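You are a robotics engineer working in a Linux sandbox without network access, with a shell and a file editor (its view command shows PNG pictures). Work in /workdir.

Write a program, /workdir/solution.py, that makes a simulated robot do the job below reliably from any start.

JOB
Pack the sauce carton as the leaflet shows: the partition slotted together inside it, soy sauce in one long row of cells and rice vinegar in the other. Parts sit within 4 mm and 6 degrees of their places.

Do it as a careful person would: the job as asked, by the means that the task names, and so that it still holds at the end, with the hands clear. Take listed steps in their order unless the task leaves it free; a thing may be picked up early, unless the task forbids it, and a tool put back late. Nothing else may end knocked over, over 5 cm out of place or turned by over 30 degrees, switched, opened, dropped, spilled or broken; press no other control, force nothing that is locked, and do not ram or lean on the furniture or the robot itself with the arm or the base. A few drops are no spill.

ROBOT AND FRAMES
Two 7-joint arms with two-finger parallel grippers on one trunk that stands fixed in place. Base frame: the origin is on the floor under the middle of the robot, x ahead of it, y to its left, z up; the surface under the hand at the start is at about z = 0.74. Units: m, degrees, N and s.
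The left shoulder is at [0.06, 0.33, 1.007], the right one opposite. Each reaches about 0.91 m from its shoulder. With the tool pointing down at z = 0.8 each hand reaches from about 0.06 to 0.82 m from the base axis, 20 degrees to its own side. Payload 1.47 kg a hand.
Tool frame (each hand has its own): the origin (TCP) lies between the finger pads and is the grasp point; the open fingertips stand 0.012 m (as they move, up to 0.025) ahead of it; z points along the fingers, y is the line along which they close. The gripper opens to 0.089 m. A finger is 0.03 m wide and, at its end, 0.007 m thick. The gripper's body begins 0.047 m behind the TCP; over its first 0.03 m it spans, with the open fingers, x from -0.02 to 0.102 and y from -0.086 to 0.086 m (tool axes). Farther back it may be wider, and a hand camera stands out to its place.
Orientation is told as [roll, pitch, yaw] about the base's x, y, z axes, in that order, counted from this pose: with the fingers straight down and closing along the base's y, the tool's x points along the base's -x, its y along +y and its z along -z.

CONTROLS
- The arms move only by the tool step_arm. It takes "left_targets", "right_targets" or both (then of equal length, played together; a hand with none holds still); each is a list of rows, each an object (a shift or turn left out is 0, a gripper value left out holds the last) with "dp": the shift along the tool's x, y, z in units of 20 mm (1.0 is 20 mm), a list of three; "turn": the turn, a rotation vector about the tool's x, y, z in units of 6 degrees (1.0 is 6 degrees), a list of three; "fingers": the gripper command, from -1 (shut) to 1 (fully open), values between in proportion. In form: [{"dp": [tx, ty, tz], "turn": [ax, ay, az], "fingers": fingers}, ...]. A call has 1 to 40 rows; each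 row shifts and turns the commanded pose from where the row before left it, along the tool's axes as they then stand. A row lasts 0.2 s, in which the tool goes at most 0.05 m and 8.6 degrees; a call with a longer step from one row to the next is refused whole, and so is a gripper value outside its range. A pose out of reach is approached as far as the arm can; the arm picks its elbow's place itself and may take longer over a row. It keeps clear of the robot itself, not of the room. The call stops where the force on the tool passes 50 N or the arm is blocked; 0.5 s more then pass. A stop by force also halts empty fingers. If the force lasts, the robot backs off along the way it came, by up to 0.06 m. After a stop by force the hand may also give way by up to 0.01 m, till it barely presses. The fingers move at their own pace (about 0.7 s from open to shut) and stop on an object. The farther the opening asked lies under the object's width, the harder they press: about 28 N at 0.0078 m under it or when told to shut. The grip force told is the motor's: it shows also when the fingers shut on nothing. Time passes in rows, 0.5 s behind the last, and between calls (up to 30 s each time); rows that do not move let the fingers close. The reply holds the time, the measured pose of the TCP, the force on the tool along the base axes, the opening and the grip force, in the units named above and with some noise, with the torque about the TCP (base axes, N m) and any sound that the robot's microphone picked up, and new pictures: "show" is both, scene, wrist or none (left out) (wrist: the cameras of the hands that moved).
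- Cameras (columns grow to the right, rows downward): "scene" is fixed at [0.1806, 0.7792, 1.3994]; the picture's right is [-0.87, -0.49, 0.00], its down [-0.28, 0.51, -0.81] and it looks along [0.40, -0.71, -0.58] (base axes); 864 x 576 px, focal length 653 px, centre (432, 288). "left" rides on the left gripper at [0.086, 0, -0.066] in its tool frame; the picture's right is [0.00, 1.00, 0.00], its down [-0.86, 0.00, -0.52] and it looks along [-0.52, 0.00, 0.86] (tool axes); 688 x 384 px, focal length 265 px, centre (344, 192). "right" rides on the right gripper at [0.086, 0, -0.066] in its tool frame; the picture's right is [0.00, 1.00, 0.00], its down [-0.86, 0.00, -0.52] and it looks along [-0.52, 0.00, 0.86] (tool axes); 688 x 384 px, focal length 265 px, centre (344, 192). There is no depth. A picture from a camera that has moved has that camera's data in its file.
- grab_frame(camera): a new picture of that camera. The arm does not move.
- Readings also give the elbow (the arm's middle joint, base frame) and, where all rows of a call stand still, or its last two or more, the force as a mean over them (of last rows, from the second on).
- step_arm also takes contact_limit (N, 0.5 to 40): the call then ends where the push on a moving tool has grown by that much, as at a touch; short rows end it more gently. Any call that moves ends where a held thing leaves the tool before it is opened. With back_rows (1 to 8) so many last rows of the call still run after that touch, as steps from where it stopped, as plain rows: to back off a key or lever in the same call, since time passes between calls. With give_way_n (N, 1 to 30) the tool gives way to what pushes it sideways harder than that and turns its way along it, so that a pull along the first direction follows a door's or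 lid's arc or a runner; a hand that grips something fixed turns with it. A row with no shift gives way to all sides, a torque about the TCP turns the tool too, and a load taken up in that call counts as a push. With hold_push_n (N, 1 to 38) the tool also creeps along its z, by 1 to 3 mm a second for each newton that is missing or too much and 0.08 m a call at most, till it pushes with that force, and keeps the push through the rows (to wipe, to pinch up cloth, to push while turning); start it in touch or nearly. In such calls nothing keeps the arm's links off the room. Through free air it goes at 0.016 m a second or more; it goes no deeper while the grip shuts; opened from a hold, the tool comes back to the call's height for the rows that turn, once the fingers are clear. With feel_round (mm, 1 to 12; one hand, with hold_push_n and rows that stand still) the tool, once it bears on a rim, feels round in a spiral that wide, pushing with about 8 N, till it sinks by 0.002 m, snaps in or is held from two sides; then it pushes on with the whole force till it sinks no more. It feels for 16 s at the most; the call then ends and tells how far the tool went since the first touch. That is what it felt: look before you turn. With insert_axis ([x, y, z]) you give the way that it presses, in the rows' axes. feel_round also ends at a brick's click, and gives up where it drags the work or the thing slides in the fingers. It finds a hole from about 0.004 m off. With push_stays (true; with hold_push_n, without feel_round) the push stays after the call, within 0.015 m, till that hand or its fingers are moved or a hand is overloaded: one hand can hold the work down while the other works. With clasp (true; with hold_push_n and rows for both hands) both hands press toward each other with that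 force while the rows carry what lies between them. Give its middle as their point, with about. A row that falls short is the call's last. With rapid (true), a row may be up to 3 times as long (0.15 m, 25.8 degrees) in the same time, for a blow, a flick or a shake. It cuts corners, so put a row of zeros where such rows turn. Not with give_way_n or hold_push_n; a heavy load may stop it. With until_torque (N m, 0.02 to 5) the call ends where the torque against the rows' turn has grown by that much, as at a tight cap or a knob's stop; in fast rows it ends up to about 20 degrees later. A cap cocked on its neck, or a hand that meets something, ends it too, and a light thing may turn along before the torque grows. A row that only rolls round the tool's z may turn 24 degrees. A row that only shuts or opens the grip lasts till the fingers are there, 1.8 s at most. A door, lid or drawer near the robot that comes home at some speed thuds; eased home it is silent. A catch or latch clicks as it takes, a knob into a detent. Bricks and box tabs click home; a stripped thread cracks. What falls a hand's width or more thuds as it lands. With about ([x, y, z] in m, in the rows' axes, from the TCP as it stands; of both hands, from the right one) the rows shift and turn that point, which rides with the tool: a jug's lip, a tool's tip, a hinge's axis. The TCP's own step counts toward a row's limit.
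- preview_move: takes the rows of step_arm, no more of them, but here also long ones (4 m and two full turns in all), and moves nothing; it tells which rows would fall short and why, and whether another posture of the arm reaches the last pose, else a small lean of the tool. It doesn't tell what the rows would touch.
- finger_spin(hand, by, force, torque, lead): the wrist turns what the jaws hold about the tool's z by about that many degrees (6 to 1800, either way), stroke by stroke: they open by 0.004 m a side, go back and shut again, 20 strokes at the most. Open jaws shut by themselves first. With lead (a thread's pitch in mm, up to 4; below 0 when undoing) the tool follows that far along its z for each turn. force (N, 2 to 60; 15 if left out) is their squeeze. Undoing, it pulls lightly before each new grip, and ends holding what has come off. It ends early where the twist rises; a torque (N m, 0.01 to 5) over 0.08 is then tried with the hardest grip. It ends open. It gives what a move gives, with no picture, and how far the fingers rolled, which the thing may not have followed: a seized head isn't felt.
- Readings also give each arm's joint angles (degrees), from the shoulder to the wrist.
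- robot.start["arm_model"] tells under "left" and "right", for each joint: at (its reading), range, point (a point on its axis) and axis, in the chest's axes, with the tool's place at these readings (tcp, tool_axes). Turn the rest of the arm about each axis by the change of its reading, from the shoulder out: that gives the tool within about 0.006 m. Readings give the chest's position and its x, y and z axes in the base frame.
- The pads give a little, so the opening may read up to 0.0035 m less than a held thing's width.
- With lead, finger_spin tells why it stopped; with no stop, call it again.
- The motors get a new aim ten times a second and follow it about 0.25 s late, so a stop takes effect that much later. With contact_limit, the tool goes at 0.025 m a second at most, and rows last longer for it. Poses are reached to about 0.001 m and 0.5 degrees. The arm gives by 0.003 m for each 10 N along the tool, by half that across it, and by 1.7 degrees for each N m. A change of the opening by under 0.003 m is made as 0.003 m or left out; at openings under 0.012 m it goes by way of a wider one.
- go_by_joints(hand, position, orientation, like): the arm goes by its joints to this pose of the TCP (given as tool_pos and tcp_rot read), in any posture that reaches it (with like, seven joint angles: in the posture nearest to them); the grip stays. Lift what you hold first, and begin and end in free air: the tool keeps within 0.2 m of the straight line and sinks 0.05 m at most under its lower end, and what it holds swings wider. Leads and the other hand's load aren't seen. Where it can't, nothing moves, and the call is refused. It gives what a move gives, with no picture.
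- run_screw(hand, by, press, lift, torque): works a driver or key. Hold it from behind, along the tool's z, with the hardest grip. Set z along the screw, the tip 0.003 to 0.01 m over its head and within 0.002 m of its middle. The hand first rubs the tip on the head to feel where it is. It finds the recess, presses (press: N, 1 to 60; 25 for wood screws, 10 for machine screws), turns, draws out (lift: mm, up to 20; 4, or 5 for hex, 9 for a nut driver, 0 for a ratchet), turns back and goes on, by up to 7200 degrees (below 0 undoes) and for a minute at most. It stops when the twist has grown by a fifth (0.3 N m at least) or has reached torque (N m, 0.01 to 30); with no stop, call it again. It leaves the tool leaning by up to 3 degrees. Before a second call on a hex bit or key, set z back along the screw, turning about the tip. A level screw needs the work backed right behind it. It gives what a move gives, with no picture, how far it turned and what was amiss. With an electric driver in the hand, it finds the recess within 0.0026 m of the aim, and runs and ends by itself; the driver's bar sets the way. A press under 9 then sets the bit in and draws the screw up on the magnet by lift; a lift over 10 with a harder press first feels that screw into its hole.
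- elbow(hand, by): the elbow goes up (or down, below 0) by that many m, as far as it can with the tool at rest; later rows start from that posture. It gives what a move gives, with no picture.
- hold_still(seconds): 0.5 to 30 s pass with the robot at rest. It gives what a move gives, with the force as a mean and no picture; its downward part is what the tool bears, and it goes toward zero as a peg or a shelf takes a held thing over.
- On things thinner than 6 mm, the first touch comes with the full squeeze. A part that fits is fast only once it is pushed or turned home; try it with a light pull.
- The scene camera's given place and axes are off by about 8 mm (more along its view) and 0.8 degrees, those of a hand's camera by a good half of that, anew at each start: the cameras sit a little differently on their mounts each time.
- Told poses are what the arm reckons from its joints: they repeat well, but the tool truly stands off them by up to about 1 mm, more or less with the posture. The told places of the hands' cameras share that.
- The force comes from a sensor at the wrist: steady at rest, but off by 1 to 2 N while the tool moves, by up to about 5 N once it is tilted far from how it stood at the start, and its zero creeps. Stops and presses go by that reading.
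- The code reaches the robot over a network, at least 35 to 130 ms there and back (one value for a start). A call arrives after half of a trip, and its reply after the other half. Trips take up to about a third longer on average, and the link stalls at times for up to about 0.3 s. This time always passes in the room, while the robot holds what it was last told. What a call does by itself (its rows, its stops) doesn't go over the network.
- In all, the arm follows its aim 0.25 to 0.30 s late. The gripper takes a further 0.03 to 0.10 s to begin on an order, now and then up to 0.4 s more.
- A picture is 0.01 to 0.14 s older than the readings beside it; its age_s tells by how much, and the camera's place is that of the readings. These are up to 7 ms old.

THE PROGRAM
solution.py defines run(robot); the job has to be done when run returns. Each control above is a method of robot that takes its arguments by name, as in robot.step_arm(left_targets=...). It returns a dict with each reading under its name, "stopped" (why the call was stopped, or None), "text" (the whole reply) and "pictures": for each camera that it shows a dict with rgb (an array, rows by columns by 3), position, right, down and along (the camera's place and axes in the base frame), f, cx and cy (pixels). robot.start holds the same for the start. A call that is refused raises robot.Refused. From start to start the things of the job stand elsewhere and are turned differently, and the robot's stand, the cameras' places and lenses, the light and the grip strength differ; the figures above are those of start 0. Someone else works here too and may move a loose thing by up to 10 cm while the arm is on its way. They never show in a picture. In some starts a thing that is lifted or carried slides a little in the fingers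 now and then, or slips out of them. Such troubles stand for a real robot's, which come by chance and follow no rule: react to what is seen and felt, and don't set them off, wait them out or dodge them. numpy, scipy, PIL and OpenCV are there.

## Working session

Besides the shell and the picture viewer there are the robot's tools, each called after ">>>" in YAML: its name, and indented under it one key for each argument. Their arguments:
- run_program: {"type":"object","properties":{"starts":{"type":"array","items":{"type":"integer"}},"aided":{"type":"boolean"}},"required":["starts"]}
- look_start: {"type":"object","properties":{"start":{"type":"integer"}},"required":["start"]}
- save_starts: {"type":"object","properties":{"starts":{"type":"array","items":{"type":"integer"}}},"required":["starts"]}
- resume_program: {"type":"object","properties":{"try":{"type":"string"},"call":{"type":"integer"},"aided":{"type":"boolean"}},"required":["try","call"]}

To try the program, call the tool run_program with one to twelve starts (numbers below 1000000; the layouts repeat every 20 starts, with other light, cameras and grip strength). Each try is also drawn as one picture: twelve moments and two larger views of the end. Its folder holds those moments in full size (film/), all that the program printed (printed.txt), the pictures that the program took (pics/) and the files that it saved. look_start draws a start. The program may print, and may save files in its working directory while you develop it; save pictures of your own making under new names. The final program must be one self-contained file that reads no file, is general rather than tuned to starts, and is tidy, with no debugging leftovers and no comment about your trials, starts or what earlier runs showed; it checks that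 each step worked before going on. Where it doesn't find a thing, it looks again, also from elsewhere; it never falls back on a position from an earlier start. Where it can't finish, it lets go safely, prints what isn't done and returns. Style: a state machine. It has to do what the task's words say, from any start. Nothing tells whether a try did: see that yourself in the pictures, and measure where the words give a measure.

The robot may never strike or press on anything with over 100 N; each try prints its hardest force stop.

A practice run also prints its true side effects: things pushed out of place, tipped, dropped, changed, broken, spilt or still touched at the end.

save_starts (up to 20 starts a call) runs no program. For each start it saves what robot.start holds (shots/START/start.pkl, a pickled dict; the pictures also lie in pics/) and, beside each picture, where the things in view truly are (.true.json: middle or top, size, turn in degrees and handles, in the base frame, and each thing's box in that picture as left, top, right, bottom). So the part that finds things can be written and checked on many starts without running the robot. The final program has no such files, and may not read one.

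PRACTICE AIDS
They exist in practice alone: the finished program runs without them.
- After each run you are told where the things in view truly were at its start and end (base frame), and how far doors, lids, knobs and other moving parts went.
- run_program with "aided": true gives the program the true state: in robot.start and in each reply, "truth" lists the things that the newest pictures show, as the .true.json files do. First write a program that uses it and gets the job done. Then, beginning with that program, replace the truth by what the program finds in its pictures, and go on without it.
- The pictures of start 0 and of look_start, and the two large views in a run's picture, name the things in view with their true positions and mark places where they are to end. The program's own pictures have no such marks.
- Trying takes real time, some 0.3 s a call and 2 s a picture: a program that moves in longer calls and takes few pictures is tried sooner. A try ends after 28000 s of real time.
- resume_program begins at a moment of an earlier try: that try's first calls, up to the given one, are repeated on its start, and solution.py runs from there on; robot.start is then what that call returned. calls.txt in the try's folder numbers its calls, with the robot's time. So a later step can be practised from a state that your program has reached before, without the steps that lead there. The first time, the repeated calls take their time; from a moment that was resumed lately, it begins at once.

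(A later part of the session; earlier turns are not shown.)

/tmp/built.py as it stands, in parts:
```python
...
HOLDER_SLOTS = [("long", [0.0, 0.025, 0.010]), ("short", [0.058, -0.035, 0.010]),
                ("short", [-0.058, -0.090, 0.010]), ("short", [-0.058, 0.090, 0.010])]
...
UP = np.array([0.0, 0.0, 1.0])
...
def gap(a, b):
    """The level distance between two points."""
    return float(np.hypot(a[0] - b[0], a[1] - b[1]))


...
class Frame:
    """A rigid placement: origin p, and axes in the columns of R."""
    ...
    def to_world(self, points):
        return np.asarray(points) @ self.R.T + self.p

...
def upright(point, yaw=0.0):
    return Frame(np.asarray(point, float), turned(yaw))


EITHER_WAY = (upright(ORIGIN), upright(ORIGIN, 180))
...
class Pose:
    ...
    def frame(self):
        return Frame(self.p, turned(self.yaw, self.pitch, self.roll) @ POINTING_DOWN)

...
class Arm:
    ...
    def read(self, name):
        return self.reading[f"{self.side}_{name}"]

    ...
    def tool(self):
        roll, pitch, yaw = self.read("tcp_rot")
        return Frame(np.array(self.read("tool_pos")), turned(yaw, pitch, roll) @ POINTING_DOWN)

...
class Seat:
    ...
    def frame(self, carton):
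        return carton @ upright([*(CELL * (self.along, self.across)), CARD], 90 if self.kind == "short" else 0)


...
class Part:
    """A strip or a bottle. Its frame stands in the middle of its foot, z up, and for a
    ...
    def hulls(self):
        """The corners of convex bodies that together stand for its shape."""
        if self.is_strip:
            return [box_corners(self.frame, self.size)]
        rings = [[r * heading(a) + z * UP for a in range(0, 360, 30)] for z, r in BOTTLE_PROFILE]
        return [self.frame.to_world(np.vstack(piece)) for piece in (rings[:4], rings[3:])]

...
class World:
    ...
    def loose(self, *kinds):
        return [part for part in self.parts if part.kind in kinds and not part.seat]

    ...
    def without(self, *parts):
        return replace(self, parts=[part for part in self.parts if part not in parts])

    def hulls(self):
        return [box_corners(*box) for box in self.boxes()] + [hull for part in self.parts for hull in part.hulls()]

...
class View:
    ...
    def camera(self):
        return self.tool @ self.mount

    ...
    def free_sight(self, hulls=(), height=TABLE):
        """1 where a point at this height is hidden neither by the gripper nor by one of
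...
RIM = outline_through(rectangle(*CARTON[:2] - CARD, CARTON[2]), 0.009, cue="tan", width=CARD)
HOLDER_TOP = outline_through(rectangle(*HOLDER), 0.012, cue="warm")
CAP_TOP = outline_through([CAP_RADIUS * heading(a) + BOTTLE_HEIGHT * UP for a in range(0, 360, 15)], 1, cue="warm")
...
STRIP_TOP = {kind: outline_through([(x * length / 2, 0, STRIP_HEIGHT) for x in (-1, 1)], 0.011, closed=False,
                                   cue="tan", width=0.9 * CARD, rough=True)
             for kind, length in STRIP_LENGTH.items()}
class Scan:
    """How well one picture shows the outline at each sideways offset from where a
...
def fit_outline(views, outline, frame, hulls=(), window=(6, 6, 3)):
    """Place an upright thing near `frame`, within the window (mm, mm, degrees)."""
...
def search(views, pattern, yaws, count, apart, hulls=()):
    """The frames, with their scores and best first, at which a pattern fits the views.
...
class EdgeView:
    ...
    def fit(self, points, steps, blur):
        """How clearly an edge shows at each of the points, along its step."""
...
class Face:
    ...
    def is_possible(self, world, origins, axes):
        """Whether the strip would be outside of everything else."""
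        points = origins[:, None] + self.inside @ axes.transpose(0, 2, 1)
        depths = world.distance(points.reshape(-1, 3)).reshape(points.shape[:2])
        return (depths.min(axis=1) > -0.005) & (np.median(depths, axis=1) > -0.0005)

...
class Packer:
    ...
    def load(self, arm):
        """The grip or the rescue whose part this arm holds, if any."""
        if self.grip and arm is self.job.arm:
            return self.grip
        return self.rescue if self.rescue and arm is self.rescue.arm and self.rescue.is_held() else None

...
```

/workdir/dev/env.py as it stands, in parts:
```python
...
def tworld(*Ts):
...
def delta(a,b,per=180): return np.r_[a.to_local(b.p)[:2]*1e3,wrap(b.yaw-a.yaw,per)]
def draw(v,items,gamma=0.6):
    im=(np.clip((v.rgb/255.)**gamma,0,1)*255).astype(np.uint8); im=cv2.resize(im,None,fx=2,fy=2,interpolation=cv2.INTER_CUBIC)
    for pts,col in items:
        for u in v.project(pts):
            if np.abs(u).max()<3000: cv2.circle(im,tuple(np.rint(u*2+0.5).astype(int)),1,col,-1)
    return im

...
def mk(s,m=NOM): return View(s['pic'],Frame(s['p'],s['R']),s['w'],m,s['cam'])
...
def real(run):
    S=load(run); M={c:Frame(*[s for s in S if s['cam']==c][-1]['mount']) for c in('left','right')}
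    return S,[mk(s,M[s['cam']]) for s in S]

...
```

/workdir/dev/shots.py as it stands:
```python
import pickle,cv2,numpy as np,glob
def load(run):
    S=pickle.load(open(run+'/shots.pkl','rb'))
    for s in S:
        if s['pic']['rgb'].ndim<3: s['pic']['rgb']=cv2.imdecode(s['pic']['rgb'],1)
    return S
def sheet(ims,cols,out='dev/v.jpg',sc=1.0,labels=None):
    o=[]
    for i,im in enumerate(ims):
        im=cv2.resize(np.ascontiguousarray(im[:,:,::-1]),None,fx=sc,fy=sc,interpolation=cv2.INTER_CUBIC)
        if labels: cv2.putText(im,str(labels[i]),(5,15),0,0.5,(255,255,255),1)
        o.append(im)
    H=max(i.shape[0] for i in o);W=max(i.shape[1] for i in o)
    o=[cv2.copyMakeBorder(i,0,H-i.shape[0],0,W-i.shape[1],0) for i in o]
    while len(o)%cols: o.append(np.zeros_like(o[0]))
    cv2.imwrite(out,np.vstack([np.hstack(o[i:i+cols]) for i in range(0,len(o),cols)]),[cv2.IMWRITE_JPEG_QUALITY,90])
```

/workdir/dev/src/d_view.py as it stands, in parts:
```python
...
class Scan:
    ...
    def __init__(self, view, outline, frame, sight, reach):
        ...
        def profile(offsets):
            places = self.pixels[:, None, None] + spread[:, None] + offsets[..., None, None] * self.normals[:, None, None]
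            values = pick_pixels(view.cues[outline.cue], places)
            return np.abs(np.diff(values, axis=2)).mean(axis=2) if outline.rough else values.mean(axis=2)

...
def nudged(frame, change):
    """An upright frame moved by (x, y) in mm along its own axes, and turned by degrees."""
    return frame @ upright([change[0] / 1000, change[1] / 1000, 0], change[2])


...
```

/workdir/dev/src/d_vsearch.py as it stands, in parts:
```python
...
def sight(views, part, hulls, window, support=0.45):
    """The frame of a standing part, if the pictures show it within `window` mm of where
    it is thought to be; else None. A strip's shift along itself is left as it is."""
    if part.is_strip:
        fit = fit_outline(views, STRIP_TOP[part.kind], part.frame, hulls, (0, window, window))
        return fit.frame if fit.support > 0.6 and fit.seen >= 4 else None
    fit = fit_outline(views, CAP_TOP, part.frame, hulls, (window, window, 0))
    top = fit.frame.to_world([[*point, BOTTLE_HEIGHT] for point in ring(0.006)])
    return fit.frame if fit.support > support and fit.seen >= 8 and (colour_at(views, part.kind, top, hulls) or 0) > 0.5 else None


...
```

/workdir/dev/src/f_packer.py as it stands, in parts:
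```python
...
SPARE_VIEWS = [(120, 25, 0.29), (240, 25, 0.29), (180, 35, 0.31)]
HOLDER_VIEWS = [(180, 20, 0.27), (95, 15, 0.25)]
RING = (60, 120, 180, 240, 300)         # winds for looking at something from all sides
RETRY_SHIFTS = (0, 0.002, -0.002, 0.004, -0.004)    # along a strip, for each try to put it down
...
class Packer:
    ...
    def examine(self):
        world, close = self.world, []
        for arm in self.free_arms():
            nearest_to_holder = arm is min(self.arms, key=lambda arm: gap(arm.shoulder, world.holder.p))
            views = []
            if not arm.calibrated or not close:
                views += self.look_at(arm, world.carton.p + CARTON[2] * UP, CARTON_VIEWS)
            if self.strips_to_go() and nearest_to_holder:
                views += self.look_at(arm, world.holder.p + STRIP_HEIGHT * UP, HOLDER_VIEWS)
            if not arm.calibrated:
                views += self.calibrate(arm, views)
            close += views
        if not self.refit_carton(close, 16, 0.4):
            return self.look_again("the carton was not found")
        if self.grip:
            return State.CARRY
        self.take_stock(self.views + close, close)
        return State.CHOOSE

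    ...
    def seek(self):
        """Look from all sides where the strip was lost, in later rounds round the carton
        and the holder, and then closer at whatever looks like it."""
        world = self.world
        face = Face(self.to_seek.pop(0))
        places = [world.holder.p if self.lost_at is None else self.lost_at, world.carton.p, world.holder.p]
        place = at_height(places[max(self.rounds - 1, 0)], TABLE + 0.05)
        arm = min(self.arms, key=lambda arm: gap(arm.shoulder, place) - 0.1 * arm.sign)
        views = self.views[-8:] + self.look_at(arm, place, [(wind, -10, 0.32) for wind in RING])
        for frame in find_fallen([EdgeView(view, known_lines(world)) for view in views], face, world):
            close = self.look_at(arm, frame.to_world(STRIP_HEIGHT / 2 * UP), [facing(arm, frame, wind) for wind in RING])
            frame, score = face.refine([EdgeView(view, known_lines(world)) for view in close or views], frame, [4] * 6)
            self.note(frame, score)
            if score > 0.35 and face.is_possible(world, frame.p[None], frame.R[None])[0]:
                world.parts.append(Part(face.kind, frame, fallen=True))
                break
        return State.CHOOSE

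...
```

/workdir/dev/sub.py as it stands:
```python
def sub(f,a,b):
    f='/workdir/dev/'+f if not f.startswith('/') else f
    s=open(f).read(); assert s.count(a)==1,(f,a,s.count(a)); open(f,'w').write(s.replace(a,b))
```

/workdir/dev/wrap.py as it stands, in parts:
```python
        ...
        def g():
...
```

View /workdir/dev/v.jpg

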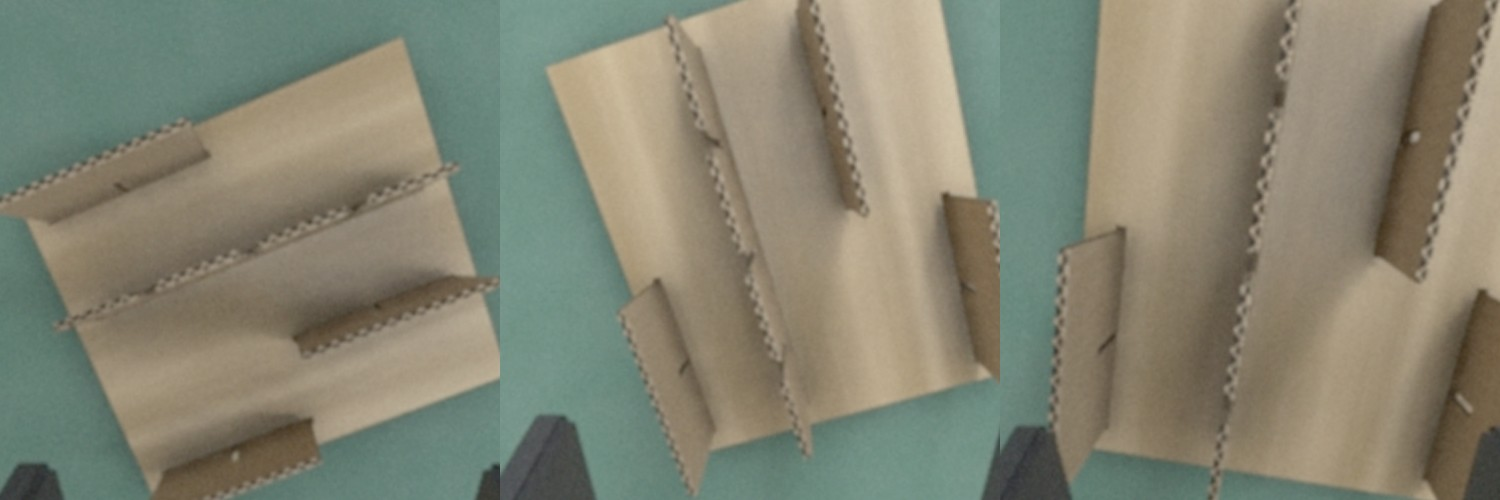

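```bash
cd /workdir; cat > /tmp/t11.py <<'E'
exec(open('/workdir/dev/env.py').read())
# collect holder views of many starts
out=[]; seen=set()
for run in sorted(glob.glob('runs/0[1-3]*_start*')):
    n=run.split('start')[1]
    if n in seen or not os.path.exists(run+'/shots.pkl'): continue
    try: S=pickle.load(open(run+'/shots.pkl','rb'))
    except Exception: continue
    if len(S)<17 or S[0].get('tag')!='survey' or S[15]['tag']!='examine' or not S[0]['truth'] or 'mount' not in S[0]: continue
    seen.add(n); M={c:[s for s in S if s['cam']==c][-1]['mount'] for c in('left','right')}
    k=[i for i in range(8,20) if i<len(S) and S[i]['tag']=='examine']
    out.append((n,[S[i] for i in k],M,[s['truth'] for s in S[:16]]))
pickle.dump(out,open('/tmp/holder_views.pkl','wb')); print(len(out),[o[0] for o in out])
E
python3 /tmp/t11.py; cat > /tmp/t12.py <<'E'
exec(open('/workdir/dev/env.py').read())
for n,S,M,T in pickle.load(open('/tmp/holder_views.pkl','rb')):
    for s in S: s['pic']['rgb']=cv2.imdecode(s['pic']['rgb'],1)
    V=[mk(s,Frame(*M[s['cam']])) for s in S]; W=tworld(*T); o=''
    W.holder=fit_outline(V,HOLDER_TOP,W.holder,W.hulls(),(6,6,3)).frame
    res=[]
    for way in EITHER_WAY:
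        r=[]
        for kind,slot in HOLDER_SLOTS:
            fr=W.holder@way@upright(slot); near=sorted(V,key=lambda v:np.linalg.norm(v.camera.p-fr.p))[:2]
            f=fit_outline(near,STRIP_TOP[kind],fr,(),(0,3,3))
            sc=[Scan(v,STRIP_TOP[kind],f.frame,v.free_sight(),2) for v in near]
            r.append((f.support,np.median(np.concatenate([s.response.max(axis=1) for s in sc if len(s.points)]))))
        res.append(r)
    res.sort(key=lambda r:-np.sum(r))
    print(n,' '.join('%.2f/%.1f'%x for x in res[0]),'  NEG',' '.join('%.2f/%.1f'%x for x in res[1]))
E
python3 /tmp/t12.py
```

```text
40 ['76', '67', '68', '71', '72', '74', '75', '77', '79', '60', '73', '78', '120', '121', '122', '123', '124', '125', '126', '127', '128', '129', '130', '131', '132', '133', '134', '135', '140', '141', '142', '143', '144', '145', '146', '147', '148', '149', '150', '151']
76 0.94/2.3 0.98/2.4 1.00/2.4 1.00/2.7   NEG 0.06/0.1 0.00/0.0 0.00/0.0 0.00/0.0
67 0.93/1.9 0.99/2.1 1.00/1.7 1.00/2.5   NEG 0.04/0.0 0.00/0.0 0.00/0.2 0.00/0.0
68 0.71/1.0 0.82/1.2 0.69/1.0 0.93/1.4   NEG 0.02/0.0 0.00/0.0 0.00/0.0 0.00/0.0
71 0.43/0.8 0.75/1.5 0.60/0.9 0.59/0.8   NEG 0.02/0.0 0.00/0.0 0.00/0.0 0.00/0.1
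72 0.90/2.0 0.98/2.4 1.00/2.2 1.00/2.4   NEG 0.04/0.1 0.00/0.0 0.00/0.1 0.00/0.0
74 0.90/1.6 0.94/1.7 0.93/1.4 0.99/1.9   NEG 0.16/0.2 0.00/0.0 0.00/0.0 0.00/0.0
75 1.00/4.8 1.00/4.9 1.00/4.6 1.00/6.0   NEG 0.12/0.1 0.00/0.0 0.47/0.9 0.00/0.0
77 0.96/2.1 0.99/2.5 1.00/2.2 1.00/2.4   NEG 0.06/0.0 0.00/0.0 0.00/0.0 0.00/0.0
79 0.88/3.5 1.00/3.8 1.00/3.9 1.00/4.8   NEG 0.06/0.0 0.00/0.1 0.10/0.5 0.00/0.0
60 0.82/1.4 0.93/1.4 0.96/1.4 0.98/1.8   NEG 0.15/0.3 0.00/0.0 0.00/0.0 0.00/0.0
73 0.83/1.7 0.96/1.8 1.00/1.6 0.98/1.9   NEG 0.25/0.4 0.00/0.0 0.00/0.0 0.00/0.0
78 0.97/2.5 1.00/2.5 1.00/2.4 1.00/2.7   NEG 0.06/0.0 0.00/0.0 0.00/0.1 0.00/0.0
120 0.77/1.2 0.77/1.1 0.72/1.0 0.91/1.4   NEG 0.04/0.0 0.00/0.0 0.00/0.0 0.00/0.1
121 0.95/1.9 0.98/2.3 1.00/1.8 1.00/2.3   NEG 0.03/0.1 0.00/0.0 0.00/0.1 0.00/0.1
122 0.97/3.9 1.00/5.1 1.00/4.6 1.00/4.5   NEG 0.06/0.0 0.00/0.0 0.12/0.0 0.27/1.0
123 0.86/1.7 0.99/2.1 1.00/2.0 0.99/1.9   NEG 0.02/0.1 0.00/0.0 0.00/0.1 0.00/0.1
124 0.97/3.6 1.00/4.1 1.00/3.9 1.00/4.6   NEG 0.07/0.0 0.00/0.0 0.00/0.0 0.00/0.0
125 0.97/3.7 1.00/4.7 1.00/3.6 1.00/4.1   NEG 0.05/0.1 0.00/0.0 0.00/0.0 0.00/0.0
126 0.95/2.7 1.00/2.8 1.00/2.7 1.00/3.2   NEG 0.05/0.0 0.00/0.0 0.00/0.0 0.00/0.0
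127 0.97/3.1 1.00/3.2 1.00/3.1 1.00/3.8   NEG 0.08/0.1 0.00/0.1 0.00/0.3 0.00/0.0
128 0.96/2.3 0.99/2.6 1.00/2.3 1.00/2.8   NEG 0.07/0.0 0.00/0.0 0.00/0.0 0.00/0.0
129 1.00/4.7 1.00/5.9 1.00/4.7 1.00/4.9   NEG 0.08/0.1 0.00/0.1 0.19/0.4 0.03/0.4
130 0.97/3.0 1.00/3.0 1.00/2.9 1.00/3.6   NEG 0.06/0.0 0.00/0.0 0.00/0.0 0.00/0.0
131 0.95/4.3 1.00/5.6 1.00/5.6 1.00/4.7   NEG 0.28/1.5 0.00/0.0 0.10/0.1 0.71/1.8
132 0.97/2.2 1.00/2.5 1.00/2.2 1.00/2.5   NEG 0.06/0.0 0.00/0.0 0.00/0.0 0.00/0.0
133 0.97/3.0 1.00/3.3 1.00/3.3 1.00/3.4   NEG 0.09/0.0 0.00/0.0 0.00/0.1 0.00/0.0
134 1.00/3.0 1.00/3.2 1.00/2.7 1.00/3.3   NEG 0.07/0.0 0.00/0.0 0.00/0.0 0.00/0.0
135 0.57/0.9 0.66/0.9 0.42/0.7 0.98/1.4   NEG 0.02/0.0 0.00/0.0 0.00/0.1 0.00/0.0
140 0.97/2.8 1.00/2.7 1.00/2.8 1.00/3.1   NEG 0.06/0.1 0.00/0.0 0.00/0.0 0.00/0.0
141 0.96/1.9 0.97/2.1 1.00/2.0 1.00/2.5   NEG 0.05/0.0 0.00/0.0 0.00/0.0 0.00/0.0
142 0.84/2.0 0.95/2.4 1.00/2.0 1.00/2.0   NEG 0.03/0.0 0.00/0.0 0.00/0.0 0.06/0.3
143 0.51/0.8 0.67/1.0 0.56/0.8 0.67/0.9   NEG 0.02/0.0 0.00/0.0 0.00/0.0 0.00/0.0
144 0.95/2.0 0.98/2.3 1.00/2.1 1.00/2.5   NEG 0.05/0.0 0.00/0.0 0.00/0.0 0.00/0.0
145 0.95/2.7 1.00/3.7 1.00/2.9 1.00/3.3   NEG 0.06/0.0 0.00/0.1 0.00/0.0 0.14/0.2
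146 0.91/1.8 0.97/2.2 1.00/1.9 1.00/2.4   NEG 0.06/0.0 0.00/0.0 0.00/0.0 0.00/0.0
147 0.94/2.9 1.00/3.2 1.00/2.8 1.00/3.6   NEG 0.08/0.0 0.00/0.0 0.01/0.0 0.00/0.0
148 0.92/1.8 0.97/2.1 1.00/1.7 0.99/2.3   NEG 0.04/0.0 0.00/0.0 0.00/0.0 0.00/0.0
149 0.97/2.5 1.00/3.7 1.00/2.8 1.00/3.0   NEG 0.23/0.8 0.00/0.0 0.00/0.1 0.00/0.0
150 1.00/3.8 1.00/4.1 1.00/4.9 1.00/4.4   NEG 0.10/0.0 0.00/0.0 0.00/0.0 0.00/0.0
151 0.89/2.6 0.95/3.4 1.00/3.1 1.00/2.8   NEG 0.17/0.6 0.00/0.0 0.00/0.0 0.07/0.5
```

```bash
cd /workdir; cp dev/src/d_view.py /tmp/d_view.bak; for lag in 3 4; do cp /tmp/d_view.bak dev/src/d_view.py; python3 - <<E
exec(open('/workdir/dev/sub.py').read())
import os; os.chdir('/workdir/dev')
sub('src/d_view.py','np.abs(np.diff(values, axis=2)).mean(axis=2)','np.abs(values[:, :, $lag:] - values[:, :, :-$lag]).mean(axis=2)')
E
echo LAG $lag; python3 /tmp/t12.py | grep -E '^(68|71|75|79|120|122|129|131|135|143|149|150|151) '; done
```

```text
LAG 3
68 0.90/2.8 0.94/3.3 1.00/2.5 1.00/3.6   NEG 0.10/0.1 0.00/0.0 0.00/0.1 0.00/0.1
71 0.71/2.0 0.80/3.7 0.99/2.2 1.00/2.0   NEG 0.06/0.1 0.02/0.1 0.00/0.1 0.00/0.2
75 1.00/9.3 1.00/9.2 1.00/8.6 1.00/11.6   NEG 0.15/0.1 0.00/0.0 0.37/0.7 0.00/0.1
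79 0.95/7.0 1.00/8.1 1.00/8.0 1.00/9.6   NEG 0.20/1.0 0.09/0.3 0.29/0.7 0.00/0.1
120 0.88/3.1 0.95/2.8 1.00/2.5 1.00/3.9   NEG 0.07/0.1 0.00/0.1 0.00/0.1 0.00/0.1
122 0.92/8.0 1.00/10.1 1.00/9.2 1.00/9.1   NEG 0.08/0.1 0.00/0.1 0.08/0.1 0.00/0.0
129 0.95/9.2 1.00/11.2 1.00/9.4 1.00/9.7   NEG 0.11/0.2 0.00/0.1 0.05/0.1 0.67/1.4
131 0.92/7.8 1.00/12.2 1.00/11.0 1.00/9.3   NEG 0.05/0.1 0.00/0.1 0.01/0.1 0.71/1.7
135 0.85/2.2 0.91/2.1 0.97/1.8 1.00/3.5   NEG 0.07/0.0 0.01/0.0 0.00/0.1 0.00/0.0
143 0.74/2.3 0.88/2.5 1.00/2.1 0.98/2.3   NEG 0.09/0.1 0.01/0.0 0.00/0.1 0.00/0.1
149 0.93/5.7 1.00/7.9 1.00/6.6 1.00/7.0   NEG 0.23/0.7 0.00/0.1 0.00/0.1 0.00/0.1
150 0.97/8.3 1.00/8.7 1.00/9.9 1.00/9.7   NEG 0.12/0.1 0.00/0.0 0.00/0.0 0.00/0.1
151 0.88/5.7 1.00/7.1 1.00/6.9 1.00/6.4   NEG 0.13/0.3 0.00/0.2 0.00/0.1 0.20/0.6
LAG 4
68 0.85/3.3 0.89/3.8 1.00/2.7 1.00/4.3   NEG 0.11/0.2 0.00/0.1 0.00/0.1 0.00/0.2
71 0.66/2.5 0.70/4.4 1.00/2.4 0.95/2.3   NEG 0.06/0.1 0.00/0.1 0.00/0.0 0.00/0.2
75 1.00/9.4 1.00/9.9 1.00/8.9 0.95/12.1   NEG 0.17/0.1 0.00/0.1 0.13/0.5 0.00/0.1
79 0.93/7.4 0.95/9.3 1.00/8.7 1.00/10.2   NEG 0.25/1.1 0.14/0.3 0.04/0.4 0.00/0.1
120 0.88/3.8 0.90/3.2 1.00/3.1 0.99/4.6   NEG 0.11/0.1 0.00/0.1 0.00/0.1 0.00/0.1
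122 0.90/8.5 1.00/11.3 1.00/10.5 1.00/9.8   NEG 0.10/0.1 0.03/0.1 0.02/0.0 0.00/0.0
129 0.97/9.6 1.00/11.9 1.00/10.3 1.00/10.6   NEG 0.09/0.2 0.03/0.1 0.02/0.1 0.79/1.7
131 0.90/8.5 1.00/13.1 1.00/11.3 1.00/9.4   NEG 0.08/0.1 0.00/0.1 0.10/0.1 0.51/0.9
135 0.81/2.8 0.90/2.5 0.96/2.0 1.00/4.0   NEG 0.08/0.0 0.02/0.0 0.00/0.2 0.00/0.0
143 0.71/2.8 0.85/3.0 1.00/2.5 0.98/2.8   NEG 0.07/0.1 0.03/0.0 0.00/0.1 0.00/0.1
149 0.85/6.5 1.00/9.1 1.00/7.6 1.00/7.7   NEG 0.23/0.3 0.00/0.1 0.00/0.1 0.00/0.1
150 0.95/8.4 1.00/9.6 1.00/11.0 1.00/10.6   NEG 0.12/0.1 0.00/0.1 0.00/0.0 0.00/0.1
151 0.82/6.0 0.95/8.4 1.00/7.9 1.00/6.9   NEG 0.13/0.2 0.01/0.1 0.00/0.1 0.09/0.4
```

```bash
cd /workdir; cat > /tmp/t13.py <<'E'
exec(open('/workdir/dev/env.py').read())
if not os.path.exists('/tmp/pickviews.pkl'):
    out=[]
    for run in sorted(glob.glob('runs/032_start*'))+glob.glob('runs/02[34]_start*')+glob.glob('runs/0[12]*_start71')+glob.glob('runs/0[12]*_start68'):
        S=pickle.load(open(run+'/shots.pkl','rb'))
        if 'mount' not in S[0]: continue
        last=''
        for s in S:
            if s['tag'] in('pick long','pick short','check long','check short') and s['tag']!=last: out.append((run,s))
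            last=s['tag']
    pickle.dump(out,open('/tmp/pickviews.pkl','wb'))
R={}
for run,s in pickle.load(open('/tmp/pickviews.pkl','rb')):
    s['pic']['rgb']=cv2.imdecode(s['pic']['rgb'],1); v=mk(s,Frame(*s['mount'])); W=tworld(s['truth']); kind=s['tag'].split()[1]
    c=[p for p in W.loose(kind)]
    if not c: continue
    p=min(c,key=lambda p:gap(p.frame.p,v.tool.p))
    if gap(p.frame.p,v.tool.p)>0.05: continue
    f=fit_outline([v],STRIP_TOP[kind],nudged(p.frame,[0,2,1]),W.without(p).hulls(),(0,10,10)); d=delta(p.frame,f.frame)
    R.setdefault(s['tag'],[]).append((d[1],d[2],f.support,f.seen,int(run.split('start')[1])))
for k,r in R.items():
    r=np.array(r); print(k,len(r),'rms %.2f %.2f'%tuple(np.sqrt((r[:,:2]**2).mean(0))),'max',np.round(np.abs(r[:,:2]).max(0),1),'low support',[(round(x[2],2),int(x[3]),int(x[4])) for x in r[np.argsort(r[:,2])[:4]]])
E
for lag in 1 2 3; do cp /tmp/d_view.bak dev/src/d_view.py; python3 - <<E
exec(open('/workdir/dev/sub.py').read())
import os; os.chdir('/workdir/dev')
sub('src/d_view.py','np.abs(np.diff(values, axis=2)).mean(axis=2)','np.abs(values[:, :, $lag:] - values[:, :, :-$lag]).mean(axis=2)')
E
echo LAG $lag; python3 /tmp/t13.py | sed 's/np.float64//g'; done
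```

```text
LAG 1
LAG 2
LAG 3Traceback (most recent call last):
  File "/tmp/t13.py", line 5, in <module>
    S=pickle.load(open(run+'/shots.pkl','rb'))
                  ~~~~^^^^^^^^^^^^^^^^^^^^^^^
FileNotFoundError: [Errno 2] No such file or directory: 'runs/021_start71/shots.pkl'
Traceback (most recent call last):
  File "/tmp/t13.py", line 5, in <module>
    S=pickle.load(open(run+'/shots.pkl','rb'))
                  ~~~~^^^^^^^^^^^^^^^^^^^^^^^
FileNotFoundError: [Errno 2] No such file or directory: 'runs/021_start71/shots.pkl'
Traceback (most recent call last):
  File "/tmp/t13.py", line 5, in <module>
    S=pickle.load(open(run+'/shots.pkl','rb'))
                  ~~~~^^^^^^^^^^^^^^^^^^^^^^^
FileNotFoundError: [Errno 2] No such file or directory: 'runs/021_start71/shots.pkl'
```

```bash
cd /workdir; sed -i "s|        S=pickle.load(open(run+'/shots.pkl','rb'))|        if not os.path.exists(run+'/shots.pkl'): continue\n        S=pickle.load(open(run+'/shots.pkl','rb'))|" /tmp/t13.py
for lag in 1 2 3; do cp /tmp/d_view.bak dev/src/d_view.py; python3 - <<E
exec(open('/workdir/dev/sub.py').read())
import os; os.chdir('/workdir/dev')
sub('src/d_view.py','np.abs(np.diff(values, axis=2)).mean(axis=2)','np.abs(values[:, :, $lag:] - values[:, :, :-$lag]).mean(axis=2)')
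E
echo LAG $lag; python3 /tmp/t13.py | sed 's/np.float64//g'; done; df -h /workdir | tail -1
```

```text
LAG 1
pick long 33 rms 0.41 0.21 max [1.1 0.5] low support [((0.7), 19, 71), ((0.71), 19, 71), ((0.87), 18, 123), ((0.88), 19, 135)]
check long 31 rms 0.58 0.30 max [1.5 0.6] low support [((0.72), 19, 135), ((0.76), 19, 68), ((0.83), 19, 120), ((0.84), 18, 121)]
pick short 80 rms 0.61 0.24 max [2.8 0.6] low support [((0.8), 10, 71), ((0.83), 10, 71), ((0.85), 10, 71), ((0.85), 10, 71)]
check short 42 rms 0.84 0.32 max [3.2 0.7] low support [((0.85), 10, 148), ((0.86), 10, 71), ((0.87), 10, 71), ((0.9), 10, 144)]
LAG 2
pick long 33 rms 0.41 0.21 max [1.1 0.5] low support [((0.84), 19, 71), ((0.89), 18, 130), ((0.89), 18, 130), ((0.9), 19, 68)]
check long 31 rms 0.59 0.31 max [1.5 0.6] low support [((0.83), 19, 68), ((0.85), 19, 135), ((0.89), 18, 142), ((0.89), 18, 151)]
pick short 80 rms 0.61 0.23 max [2.9 0.5] low support [((0.8), 10, 135), ((0.9), 10, 142), ((0.9), 10, 123), ((0.9), 10, 147)]
check short 42 rms 0.85 0.32 max [3.2 0.7] low support [((0.8), 10, 148), ((0.9), 10, 142), ((0.9), 10, 145), ((0.9), 10, 123)]
LAG 3
pick long 33 rms 0.40 0.21 max [1.1 0.5] low support [((0.87), 19, 71), ((0.89), 18, 130), ((0.89), 18, 130), ((0.89), 18, 123)]
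check long 31 rms 0.58 0.31 max [1.5 0.6] low support [((0.79), 19, 68), ((0.83), 18, 122), ((0.89), 18, 142), ((0.89), 18, 151)]
pick short 80 rms 0.62 0.23 max [2.9 0.5] low support [((0.8), 10, 135), ((0.9), 10, 147), ((0.9), 10, 131), ((0.9), 10, 131)]
check short 42 rms 0.85 0.33 max [3.3 0.8] low support [((0.8), 10, 148), ((0.9), 10, 141), ((0.9), 10, 145), ((0.9), 10, 142)]
/dev/vda        252G  6.7G   75G   9% /
```

```bash
cd /workdir; tail -42 runs/032_start150/log.txt | cut -c1-170; cat runs/032_*/log.txt | grep -E '^     seen' | python3 -c "
import sys,re,numpy as np
B=[];S=[]
for l in sys.stdin:
    r=re.search(r'seen \[(.*?)\].*TRUE \[(.*?)\]',l)
    if r:
        a=[float(x) for x in r.group(1).split()]; b=[float(x) for x in r.group(2).split()]
        (S if 'yaw' in l else B).append(a+b[:2])
for n,X in (('bottle',B),('strip',S)):
    X=np.array(X); print(n,len(X),'seen',np.percentile(np.hypot(X[:,0],X[:,1]),[50,90,100]).round(1),'true',np.percentile(np.hypot(X[:,2],X[:,3]),[50,90,100]).round(1),'diff',np.percentile(np.hypot(X[:,0]-X[:,2],X[:,1]-X[:,3]),[50,90,100]).round(1))
"
```

```text
soy [ 0.536 -0.032] (1.5,) right pitch 0 wind 179 t 258.3 call 144 shot 39
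    carry slide 10.3 tilt -0.3 score 0.81 INSERT shot 42
     seen [ 2.  -1.8] TRUE [ 2.  -2.2  0. ] tilt 0  
soy [ 0.53  -0.146] (0.5,) right pitch 0 wind 179 t 293.9 call 164 shot 44
     seen [-0.8 -0.4] TRUE [-1.  -0.3  0. ] tilt 0  
soy [ 0.399 -0.253] (-0.5,) right pitch 0 wind 180 t 322.1 call 182 shot 49
     seen [-0.1 -0.4] TRUE [ 0.1 -0.1  0. ] tilt 0  
soy [ 0.736 -0.141] (-1.5,) right pitch 40 wind 150 t 350.4 call 200 shot 54
     seen [-0.2 -1.3] TRUE [-0.8 -0.1  0. ] tilt 0  
vinegar [ 0.305 -0.104] (1.5,) right pitch 0 wind 179 t 382.5 call 219 shot 59
    carry slide 16.8 tilt 1.8 score 0.77 INSERT shot 62
     seen [-2.5  2.9] TRUE [-2.3  1.9  0. ] tilt 0  NOT SEATED
vinegar [0.484 0.079] (1.5,) right pitch 0 wind 180 t 411.2 call 238 shot 64
     seen [1.  1.1] TRUE [0.8 0.1 0. ] tilt 0  
vinegar [ 0.511 -0.281] (0.5,) right pitch 0 wind 180 t 436.1 call 256 shot 69
     seen [0.6 1.4] TRUE [-0.2  1.1  0. ] tilt 0  
vinegar [ 0.627 -0.278] (-0.5,) right pitch 0 wind 179 t 464.6 call 274 shot 74
      stop: stopped in row 14 (right hand): the held thing left the tool; the commanded pose is now the measured one
       ['heard: thud']
  !! carry t=480.6 call 284 shot 76: Setback('the right arm did not get to its pose: stopped in row 14 (right hand): the held thing left the tool; the commanded pose is n
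recover -> SURVEY t 484.7 []
survey t 517.2 cpu 4.7 shots 77 84 carton (array([0.404, 0.11 ]), -5) {'long': 0, 'short': 0, 'soy': 0, 'vinegar': 1} packed 10 lying 0 leaflet True -> EXAMINE
examine t 535.5 cpu 4.5 shots 85 87 carton (array([0.404, 0.111]), -4) {'long': 0, 'short': 0, 'soy': 0, 'vinegar': 2} packed 10 lying 0 leaflet True -> CHOOSE
vinegar [ 0.397 -0.021] (-0.5,) right pitch 0 wind 180 t 535.5 call 313 shot 88
     seen [-0.5 -0.7] TRUE [-1.   0.2  0. ] tilt 0  
vinegar [ 0.417 -0.379] (-1.5,) right pitch 0 wind 179 t 573.0 call 333 shot 93
     seen [-0.5  0.3] TRUE [-0.9  1.2  0. ] tilt 0  
inspect [] shot 100
   end long seen [-0.  -0.6] -0.1 TRUE [0. 0. 0.] tilt 0 yaw 0
   end short seen [ 0.  -1.3] -0.1 TRUE [0. 0. 0.] tilt 0 yaw 0
   end short seen [-0.   2.1] 0.1 TRUE [-0.1  0.1  0. ] tilt 0 yaw -3
   end short seen [-0.  -1.4] 0.1 TRUE [ 0.2 -1.1  0. ] tilt 0 yaw 0
   end soy seen [ 2.  -1.8] TRUE [ 2.  -2.2  0. ] tilt 0
   end soy seen [-0.8 -0.4] TRUE [-0.  -0.2  0. ] tilt 0
   end soy seen [-0.1 -0.4] TRUE [ 0.1 -0.1  0. ] tilt 0
   end soy seen [-0.2 -1.3] TRUE [-0.8 -0.1  0. ] tilt 0
   end vinegar seen [1.  1.1] TRUE [0.8 0.1 0. ] tilt 0
   end vinegar seen [0.6 1.4] TRUE [-0.2  1.1  0. ] tilt 0
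   end vinegar seen [-0.5 -0.7] TRUE [-1.   0.2  0. ] tilt 0
   end vinegar seen [-0.5  0.3] TRUE [-0.9  1.2  0. ] tilt 0
finish -> DONE t 621.5 []
peak MB 371
bottle 89 seen [1.  1.6 3.8] true [1.1 1.8 3. ] diff [0.7 1.1 1.6]
strip 44 seen [1.  1.6 2.4] true [1.  1.9 2.3] diff [0.8 1.3 2. ]
```

```bash
cd /workdir/dev; cat > /tmp/e4.py <<'E'
exec(open('/workdir/dev/sub.py').read())
f='src/f_packer.py'
sub(f,'''HOLDER_VIEWS = [(180, 20, 0.27), (95, 15, 0.25)]
''','''HOLDER_VIEWS = [[(180, 20, 0.27), (95, 15, 0.25)], [(220, 15, 0.22), (130, 15, 0.22)], [(260, 10, 0.20), (160, 25, 0.22)]]
''')
sub(f,'''STRIP_HEIGHT * UP, HOLDER_VIEWS)''','''STRIP_HEIGHT * UP, HOLDER_VIEWS[self.rounds - 1])''')
sub(f,'''            if score > 0.35 and face.is_possible(world, frame.p[None], frame.R[None])[0]:
''','''            stands = score > 0.2 and frame.lean < 30 and sight(close, Part(face.kind, frame), self.hulls(), 3)
            if (score > 0.35 or stands) and face.is_possible(world, frame.p[None], frame.R[None])[0]:
''')
sub('src/d_vsearch.py','fit.support > 0.6 and fit.seen >= 4','fit.support > 0.55 and fit.seen >= 4')
E
python3 /tmp/e4.py; cd /workdir; grep -n "values\[:, :, 3:\]" dev/src/d_view.py; for r in 120 121 122 123; do echo == $r; grep -A12 DROP runs/023_start$r/log.txt | cut -c1-170 | head -24; done
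```

```text
147:            return np.abs(values[:, :, 3:] - values[:, :, :-3]).mean(axis=2) if outline.rough else values.mean(axis=2)
== 120
   DROP soy row 8 [0.577 0.006 1.075] call 216
  !! carry t=374.8 call 216 shot 57: Setback('the right arm did not get to its pose: dropped on purpose') [0.577 0.006 1.075]
recover -> SURVEY t 379.0 []
survey t 411.1 cpu 4.6 shots 58 65 carton (array([0.551, 0.093]), -92) {'long': 0, 'short': 0, 'soy': 0, 'vinegar': 4} packed 7 lying 0 leaflet True -> EXAMINE
examine t 429.3 cpu 6.3 shots 66 68 carton (array([0.552, 0.093]), -92) {'long': 0, 'short': 0, 'soy': 0, 'vinegar': 4} packed 7 lying 0 leaflet True -> CHOOSE
   FALLEN soy sauce bottle [0.573, -0.093, 0.817] yaw 56.0 tilt 15 call 242
choose -> SURVEY t 429.3 []
survey t 468.1 cpu 5.3 shots 69 74 carton (array([0.551, 0.093]), -92) {'long': 0, 'short': 0, 'soy': 0, 'vinegar': 4} packed 7 lying 0 leaflet True -> EXAMINE
examine t 488.1 cpu 7.8 shots 75 77 carton (array([0.551, 0.092]), -92) {'long': 0, 'short': 0, 'soy': 0, 'vinegar': 4} packed 7 lying 0 leaflet True -> CHOOSE
choose -> SURVEY t 488.1 []
survey t 526.9 cpu 5.9 shots 78 83 carton (array([0.551, 0.091]), -92) {'long': 0, 'short': 0, 'soy': 0, 'vinegar': 4} packed 7 lying 0 leaflet True -> EXAMINE
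examine t 545.4 cpu 9.0 shots 84 86 carton (array([0.552, 0.093]), -92) {'long': 0, 'short': 0, 'soy': 0, 'vinegar': 4} packed 7 lying 0 leaflet True -> CHOOSE
choose -> FINISH t 545.4 ['the next soy sauce bottle was not found']
== 121
   DROP soy row 6 [ 0.559 -0.105  1.075] call 192
  !! carry t=328.4 call 192 shot 51: Setback('the right arm did not get to its pose: dropped on purpose') [ 0.559 -0.105  1.075]
recover -> SURVEY t 332.4 []
survey t 363.0 cpu 4.6 shots 52 59 carton (array([0.628, 0.089]), -103) {'long': 0, 'short': 0, 'soy': 1, 'vinegar': 4} packed 6 lying 0 leaflet True -> EXAMINE
examine t 381.4 cpu 4.3 shots 60 62 carton (array([0.628, 0.089]), -103) {'long': 0, 'short': 0, 'soy': 2, 'vinegar': 4} packed 6 lying 0 leaflet True -> CHOOSE
soy [ 0.526 -0.183] (0.5,) right pitch 15 wind 180 t 381.4 call 220 shot 63
       ['heard: thud']
   DROP soy row 6 [ 0.614 -0.013  1.075] call 233
  !! carry t=408.6 call 233 shot 65: Setback('the right arm did not get to its pose: dropped on purpose') [ 0.614 -0.013  1.075]
recover -> SURVEY t 412.6 []
survey t 445.3 cpu 4.7 shots 66 73 carton (array([0.628, 0.089]), -103) {'long': 0, 'short': 0, 'soy': 1, 'vinegar': 4} packed 6 lying 0 leaflet True -> EXAMINE
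examine t 464.2 cpu 8.1 shots 74 76 carton (array([0.628, 0.089]), -103) {'long': 0, 'short': 0, 'soy': 2, 'vinegar': 4} packed 6 lying 2 leaflet True -> CHOOSE
   FALLEN soy sauce bottle [0.668, -0.09, 0.764] yaw -88.0 tilt 90 call 262
   FALLEN rice vinegar bottle [0.467, -0.1, 0.764] yaw 87.0 tilt 90 call 262
soy [ 0.415 -0.407] (0.5,) right pitch 15 wind 180 t 464.2 call 262 shot 77
     seen [0.3 1.3] TRUE [-0.2  1.8  0. ] tilt 0  
choose -> SURVEY t 506.2 []
survey t 539.8 cpu 4.7 shots 82 89 carton (array([0.628, 0.089]), -103) {'long': 0, 'short': 0, 'soy': 1, 'vinegar': 4} packed 7 lying 2 leaflet True -> EXAMINE
examine t 557.4 cpu 8.1 shots 90 92 carton (array([0.628, 0.089]), -103) {'long': 0, 'short': 0, 'soy': 1, 'vinegar': 4} packed 7 lying 2 leaflet True -> CHOOSE
choose -> SURVEY t 557.4 []
== 122
   DROP soy row 1 [ 0.354 -0.499  1.05 ] call 209
  !! carry t=359.3 call 209 shot 56: Setback('the right arm did not get to its pose: dropped on purpose') [ 0.354 -0.499  1.05 ]
recover -> SURVEY t 363.6 []
survey t 390.6 cpu 4.4 shots 57 63 carton (array([ 0.388, -0.097]), -143) {'long': 0, 'short': 0, 'soy': 0, 'vinegar': 4} packed 7 lying 0 leaflet True -> EXAMINE
examine t 409.3 cpu 4.3 shots 64 66 carton (array([ 0.388, -0.097]), -143) {'long': 0, 'short': 0, 'soy': 1, 'vinegar': 4} packed 7 lying 0 leaflet True -> CHOOSE
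soy [ 0.355 -0.499] (1.5,) right pitch 0 wind 180 t 409.3 call 234 shot 67
     seen [-3.9  0.4] TRUE [ 0.3 -0.6  0. ] tilt 0  NOT SEATED
soy [ 0.338 -0.17 ] (1.5,) right pitch 0 wind 180 t 450.0 call 255 shot 72
     seen [-4.4 -0.6] TRUE [-0.3 -1.4  0. ] tilt 0  NOT SEATED
soy [ 0.338 -0.169] (1.5,) right pitch 0 wind 180 t 475.9 call 273 shot 77
    carry slide 0.0 tilt -0.8 score 0.42 CARRY shot 80
    carry slide 0.0 tilt -0.8 score 0.42 INSERT shot 82
soy [ 0.338 -0.169] (1.5,) right pitch 0 wind 180 t 506.4 call 295 shot 84
--
   DROP vinegar row 4 [ 0.504 -0.398  1.074] call 396
  !! carry t=666.5 call 396 shot 111: Setback('the right arm did not get to its pose: dropped on purpose') [ 0.504 -0.398  1.074]
recover -> SURVEY t 670.8 []
survey t 701.7 cpu 4.3 shots 112 118 carton (array([ 0.388, -0.096]), -143) {'long': 0, 'short': 0, 'soy': 0, 'vinegar': 0} packed 11 lying 0 leaflet True -> EXAMINE
examine t 721.3 cpu 3.7 shots 119 121 carton (array([ 0.388, -0.097]), -143) {'long': 0, 'short': 0, 'soy': 0, 'vinegar': 1} packed 11 lying 0 leaflet True -> CHOOSE
vinegar [ 0.569 -0.487] (1.5,) right pitch 0 wind 179 t 721.3 call 423 shot 122
     seen [ 0.4 -0.4] TRUE [-0.2 -1.3  0. ] tilt 0  
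inspect [] shot 129
   end long seen [-0.   0.2] 0.1 TRUE [-1.4 -0.2  0. ] tilt 0 yaw 0
   end short seen [0.  0.5] -0.1 TRUE [-0.8  0.6  0. ] tilt 0 yaw 0
== 123
   DROP soy row 3 [ 0.465 -0.164  1.032] call 194
  !! carry t=324.0 call 194 shot 49: Setback('the right arm did not get to its pose: dropped on purpose') [ 0.465 -0.164  1.032]
recover -> SURVEY t 328.1 []
survey t 361.9 cpu 4.6 shots 50 57 carton (array([0.593, 0.009]), -100) {'long': 0, 'short': 0, 'soy': 2, 'vinegar': 4} packed 5 lying 0 leaflet True -> EXAMINE
examine t 379.8 cpu 4.4 shots 58 60 carton (array([0.592, 0.009]), -100) {'long': 0, 'short': 0, 'soy': 3, 'vinegar': 4} packed 5 lying 0 leaflet True -> CHOOSE
soy [ 0.401 -0.246] (-0.5,) right pitch 15 wind 180 t 379.8 call 221 shot 61
     seen [0.7 0.2] TRUE [-0.3  0.3  0. ] tilt 0  
soy [ 0.446 -0.331] (0.5,) right pitch 0 wind 179 t 418.3 call 241 shot 66
     seen [0.3 0.4] TRUE [-0.6 -0.   0. ] tilt 0  
soy [ 0.764 -0.322] (1.5,) right pitch 15 wind 180 t 448.3 call 259 shot 71
     seen [0.8 0.2] TRUE [-0.1  0.8  0. ] tilt 0  
vinegar [0.402 0.004] (-1.5,) right pitch 15 wind 180 t 476.7 call 277 shot 76
       ['heard: thud']
   DROP vinegar row 4 [0.521 0.067 1.03 ] call 288
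  !! carry t=492.3 call 288 shot 78: Setback('the right arm did not get to its pose: dropped on purpose') [0.521 0.067 1.03 ]
recover -> SURVEY t 496.4 []
survey t 528.0 cpu 4.6 shots 79 86 carton (array([0.593, 0.009]), -100) {'long': 0, 'short': 0, 'soy': 0, 'vinegar': 3} packed 8 lying 0 leaflet True -> EXAMINE
examine t 549.1 cpu 4.5 shots 87 89 carton (array([0.593, 0.009]), -100) {'long': 0, 'short': 0, 'soy': 0, 'vinegar': 4} packed 8 lying 0 leaflet True -> CHOOSE
vinegar [0.447 0.025] (-1.5,) right pitch 15 wind 180 t 549.1 call 319 shot 90
     seen [ 0.8 -2.3] TRUE [ 0.7 -3.8  0. ] tilt 0  
vinegar [ 0.6   -0.215] (-0.5,) right pitch 0 wind 180 t 588.8 call 339 shot 95
     seen [0.5 1.1] TRUE [-0.6  0.9  0. ] tilt 0  
vinegar [ 0.71  -0.465] (0.5,) right pitch 0 wind 180 t 617.1 call 357 shot 100
     seen [-0.7  0.9] TRUE [-0.9  0.6  0. ] tilt 0  
```

```bash
cd /workdir; sed -n '/DROP soy/,/DROP vinegar/p' runs/023_start122/log.txt | cut -c1-150; cat > /tmp/t14.py <<'E'
exec(open('/workdir/dev/env.py').read())
S,V=real('runs/023_start122')
for i in (71,76):
    W=tworld(S[i]['truth']); p=min(W.loose('soy'),key=lambda p:gap(p.frame.p,V[i].tool.p))
    f=fit_outline([V[i]],RIM,W.carton,W.hulls(),(8,8,4)); g=fit_outline([V[i]],CAP_TOP,p.frame,W.without(p).hulls(),(8,8,0))
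    print(S[i]['tag'],delta(W.carton,f.frame),f.seen,f.support,f.doubt,delta(p.frame,g.frame),g.support)
sheet([draw(V[i],[(W.carton.to_world(RIM.points),(255,0,0))])[:,200:1200] for i in (71,)],1)
E
python3 /tmp/t14.py
```

```text
   DROP soy row 1 [ 0.354 -0.499  1.05 ] call 209
  !! carry t=359.3 call 209 shot 56: Setback('the right arm did not get to its pose: dropped on purpose') [ 0.354 -0.499  1.05 ]
recover -> SURVEY t 363.6 []
survey t 390.6 cpu 4.4 shots 57 63 carton (array([ 0.388, -0.097]), -143) {'long': 0, 'short': 0, 'soy': 0, 'vinegar': 4} packed 7 lying 0 leaflet Tru
examine t 409.3 cpu 4.3 shots 64 66 carton (array([ 0.388, -0.097]), -143) {'long': 0, 'short': 0, 'soy': 1, 'vinegar': 4} packed 7 lying 0 leaflet Tr
soy [ 0.355 -0.499] (1.5,) right pitch 0 wind 180 t 409.3 call 234 shot 67
     seen [-3.9  0.4] TRUE [ 0.3 -0.6  0. ] tilt 0  NOT SEATED
soy [ 0.338 -0.17 ] (1.5,) right pitch 0 wind 180 t 450.0 call 255 shot 72
     seen [-4.4 -0.6] TRUE [-0.3 -1.4  0. ] tilt 0  NOT SEATED
soy [ 0.338 -0.169] (1.5,) right pitch 0 wind 180 t 475.9 call 273 shot 77
    carry slide 0.0 tilt -0.8 score 0.42 CARRY shot 80
    carry slide 0.0 tilt -0.8 score 0.42 INSERT shot 82
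soy [ 0.338 -0.169] (1.5,) right pitch 0 wind 180 t 506.4 call 295 shot 84
    carry slide 0.0 tilt -1.2 score 0.46 INSERT shot 87
     seen [-3.4  0. ] TRUE [-1.1 -0.8  0. ] tilt 0  
vinegar [ 0.296 -0.342] (-1.5,) right pitch 0 wind 179 t 532.4 call 313 shot 89
     seen [1.1 0.7] TRUE [0.3 1.4 0. ] tilt 0  
vinegar [ 0.651 -0.33 ] (-0.5,) right pitch 0 wind 179 t 561.1 call 331 shot 94
     seen [-1.7  0.8] TRUE [-2.3  1.1  0. ] tilt 0  
vinegar [ 0.428 -0.525] (0.5,) right pitch 0 wind 180 t 591.4 call 349 shot 99
     seen [-3.6 -0.9] TRUE [-0.4 -1.4  0. ] tilt 0  NOT SEATED
vinegar [ 0.348 -0.09 ] (0.5,) right pitch 0 wind 150 t 622.7 call 367 shot 104
    carry slide 0.0 tilt -1.0 score 0.50 INSERT shot 107
     seen [-0.1 -0.6] TRUE [ 0.2 -0.6  0. ] tilt 0  
vinegar [ 0.571 -0.489] (1.5,) right pitch 0 wind 180 t 649.3 call 385 shot 109
       ['heard: thud']
   DROP vinegar row 4 [ 0.504 -0.398  1.074] call 396
check soy [ 3.39370604 -0.60864077 -0.3059136 ] 34 0.8702250982032103 [0.80328167 0.19642451 0.22320249] [-0.67054077  0.31716946  0.        ] 0.7916666666666666
check soy [ 3.3834229  -0.09962559 -0.3433054 ] 34 0.8923195021993974 [0.67409851 0.20879585 0.22311029] [-0.23092591  0.50406743  0.        ] 0.7083333333333334
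```

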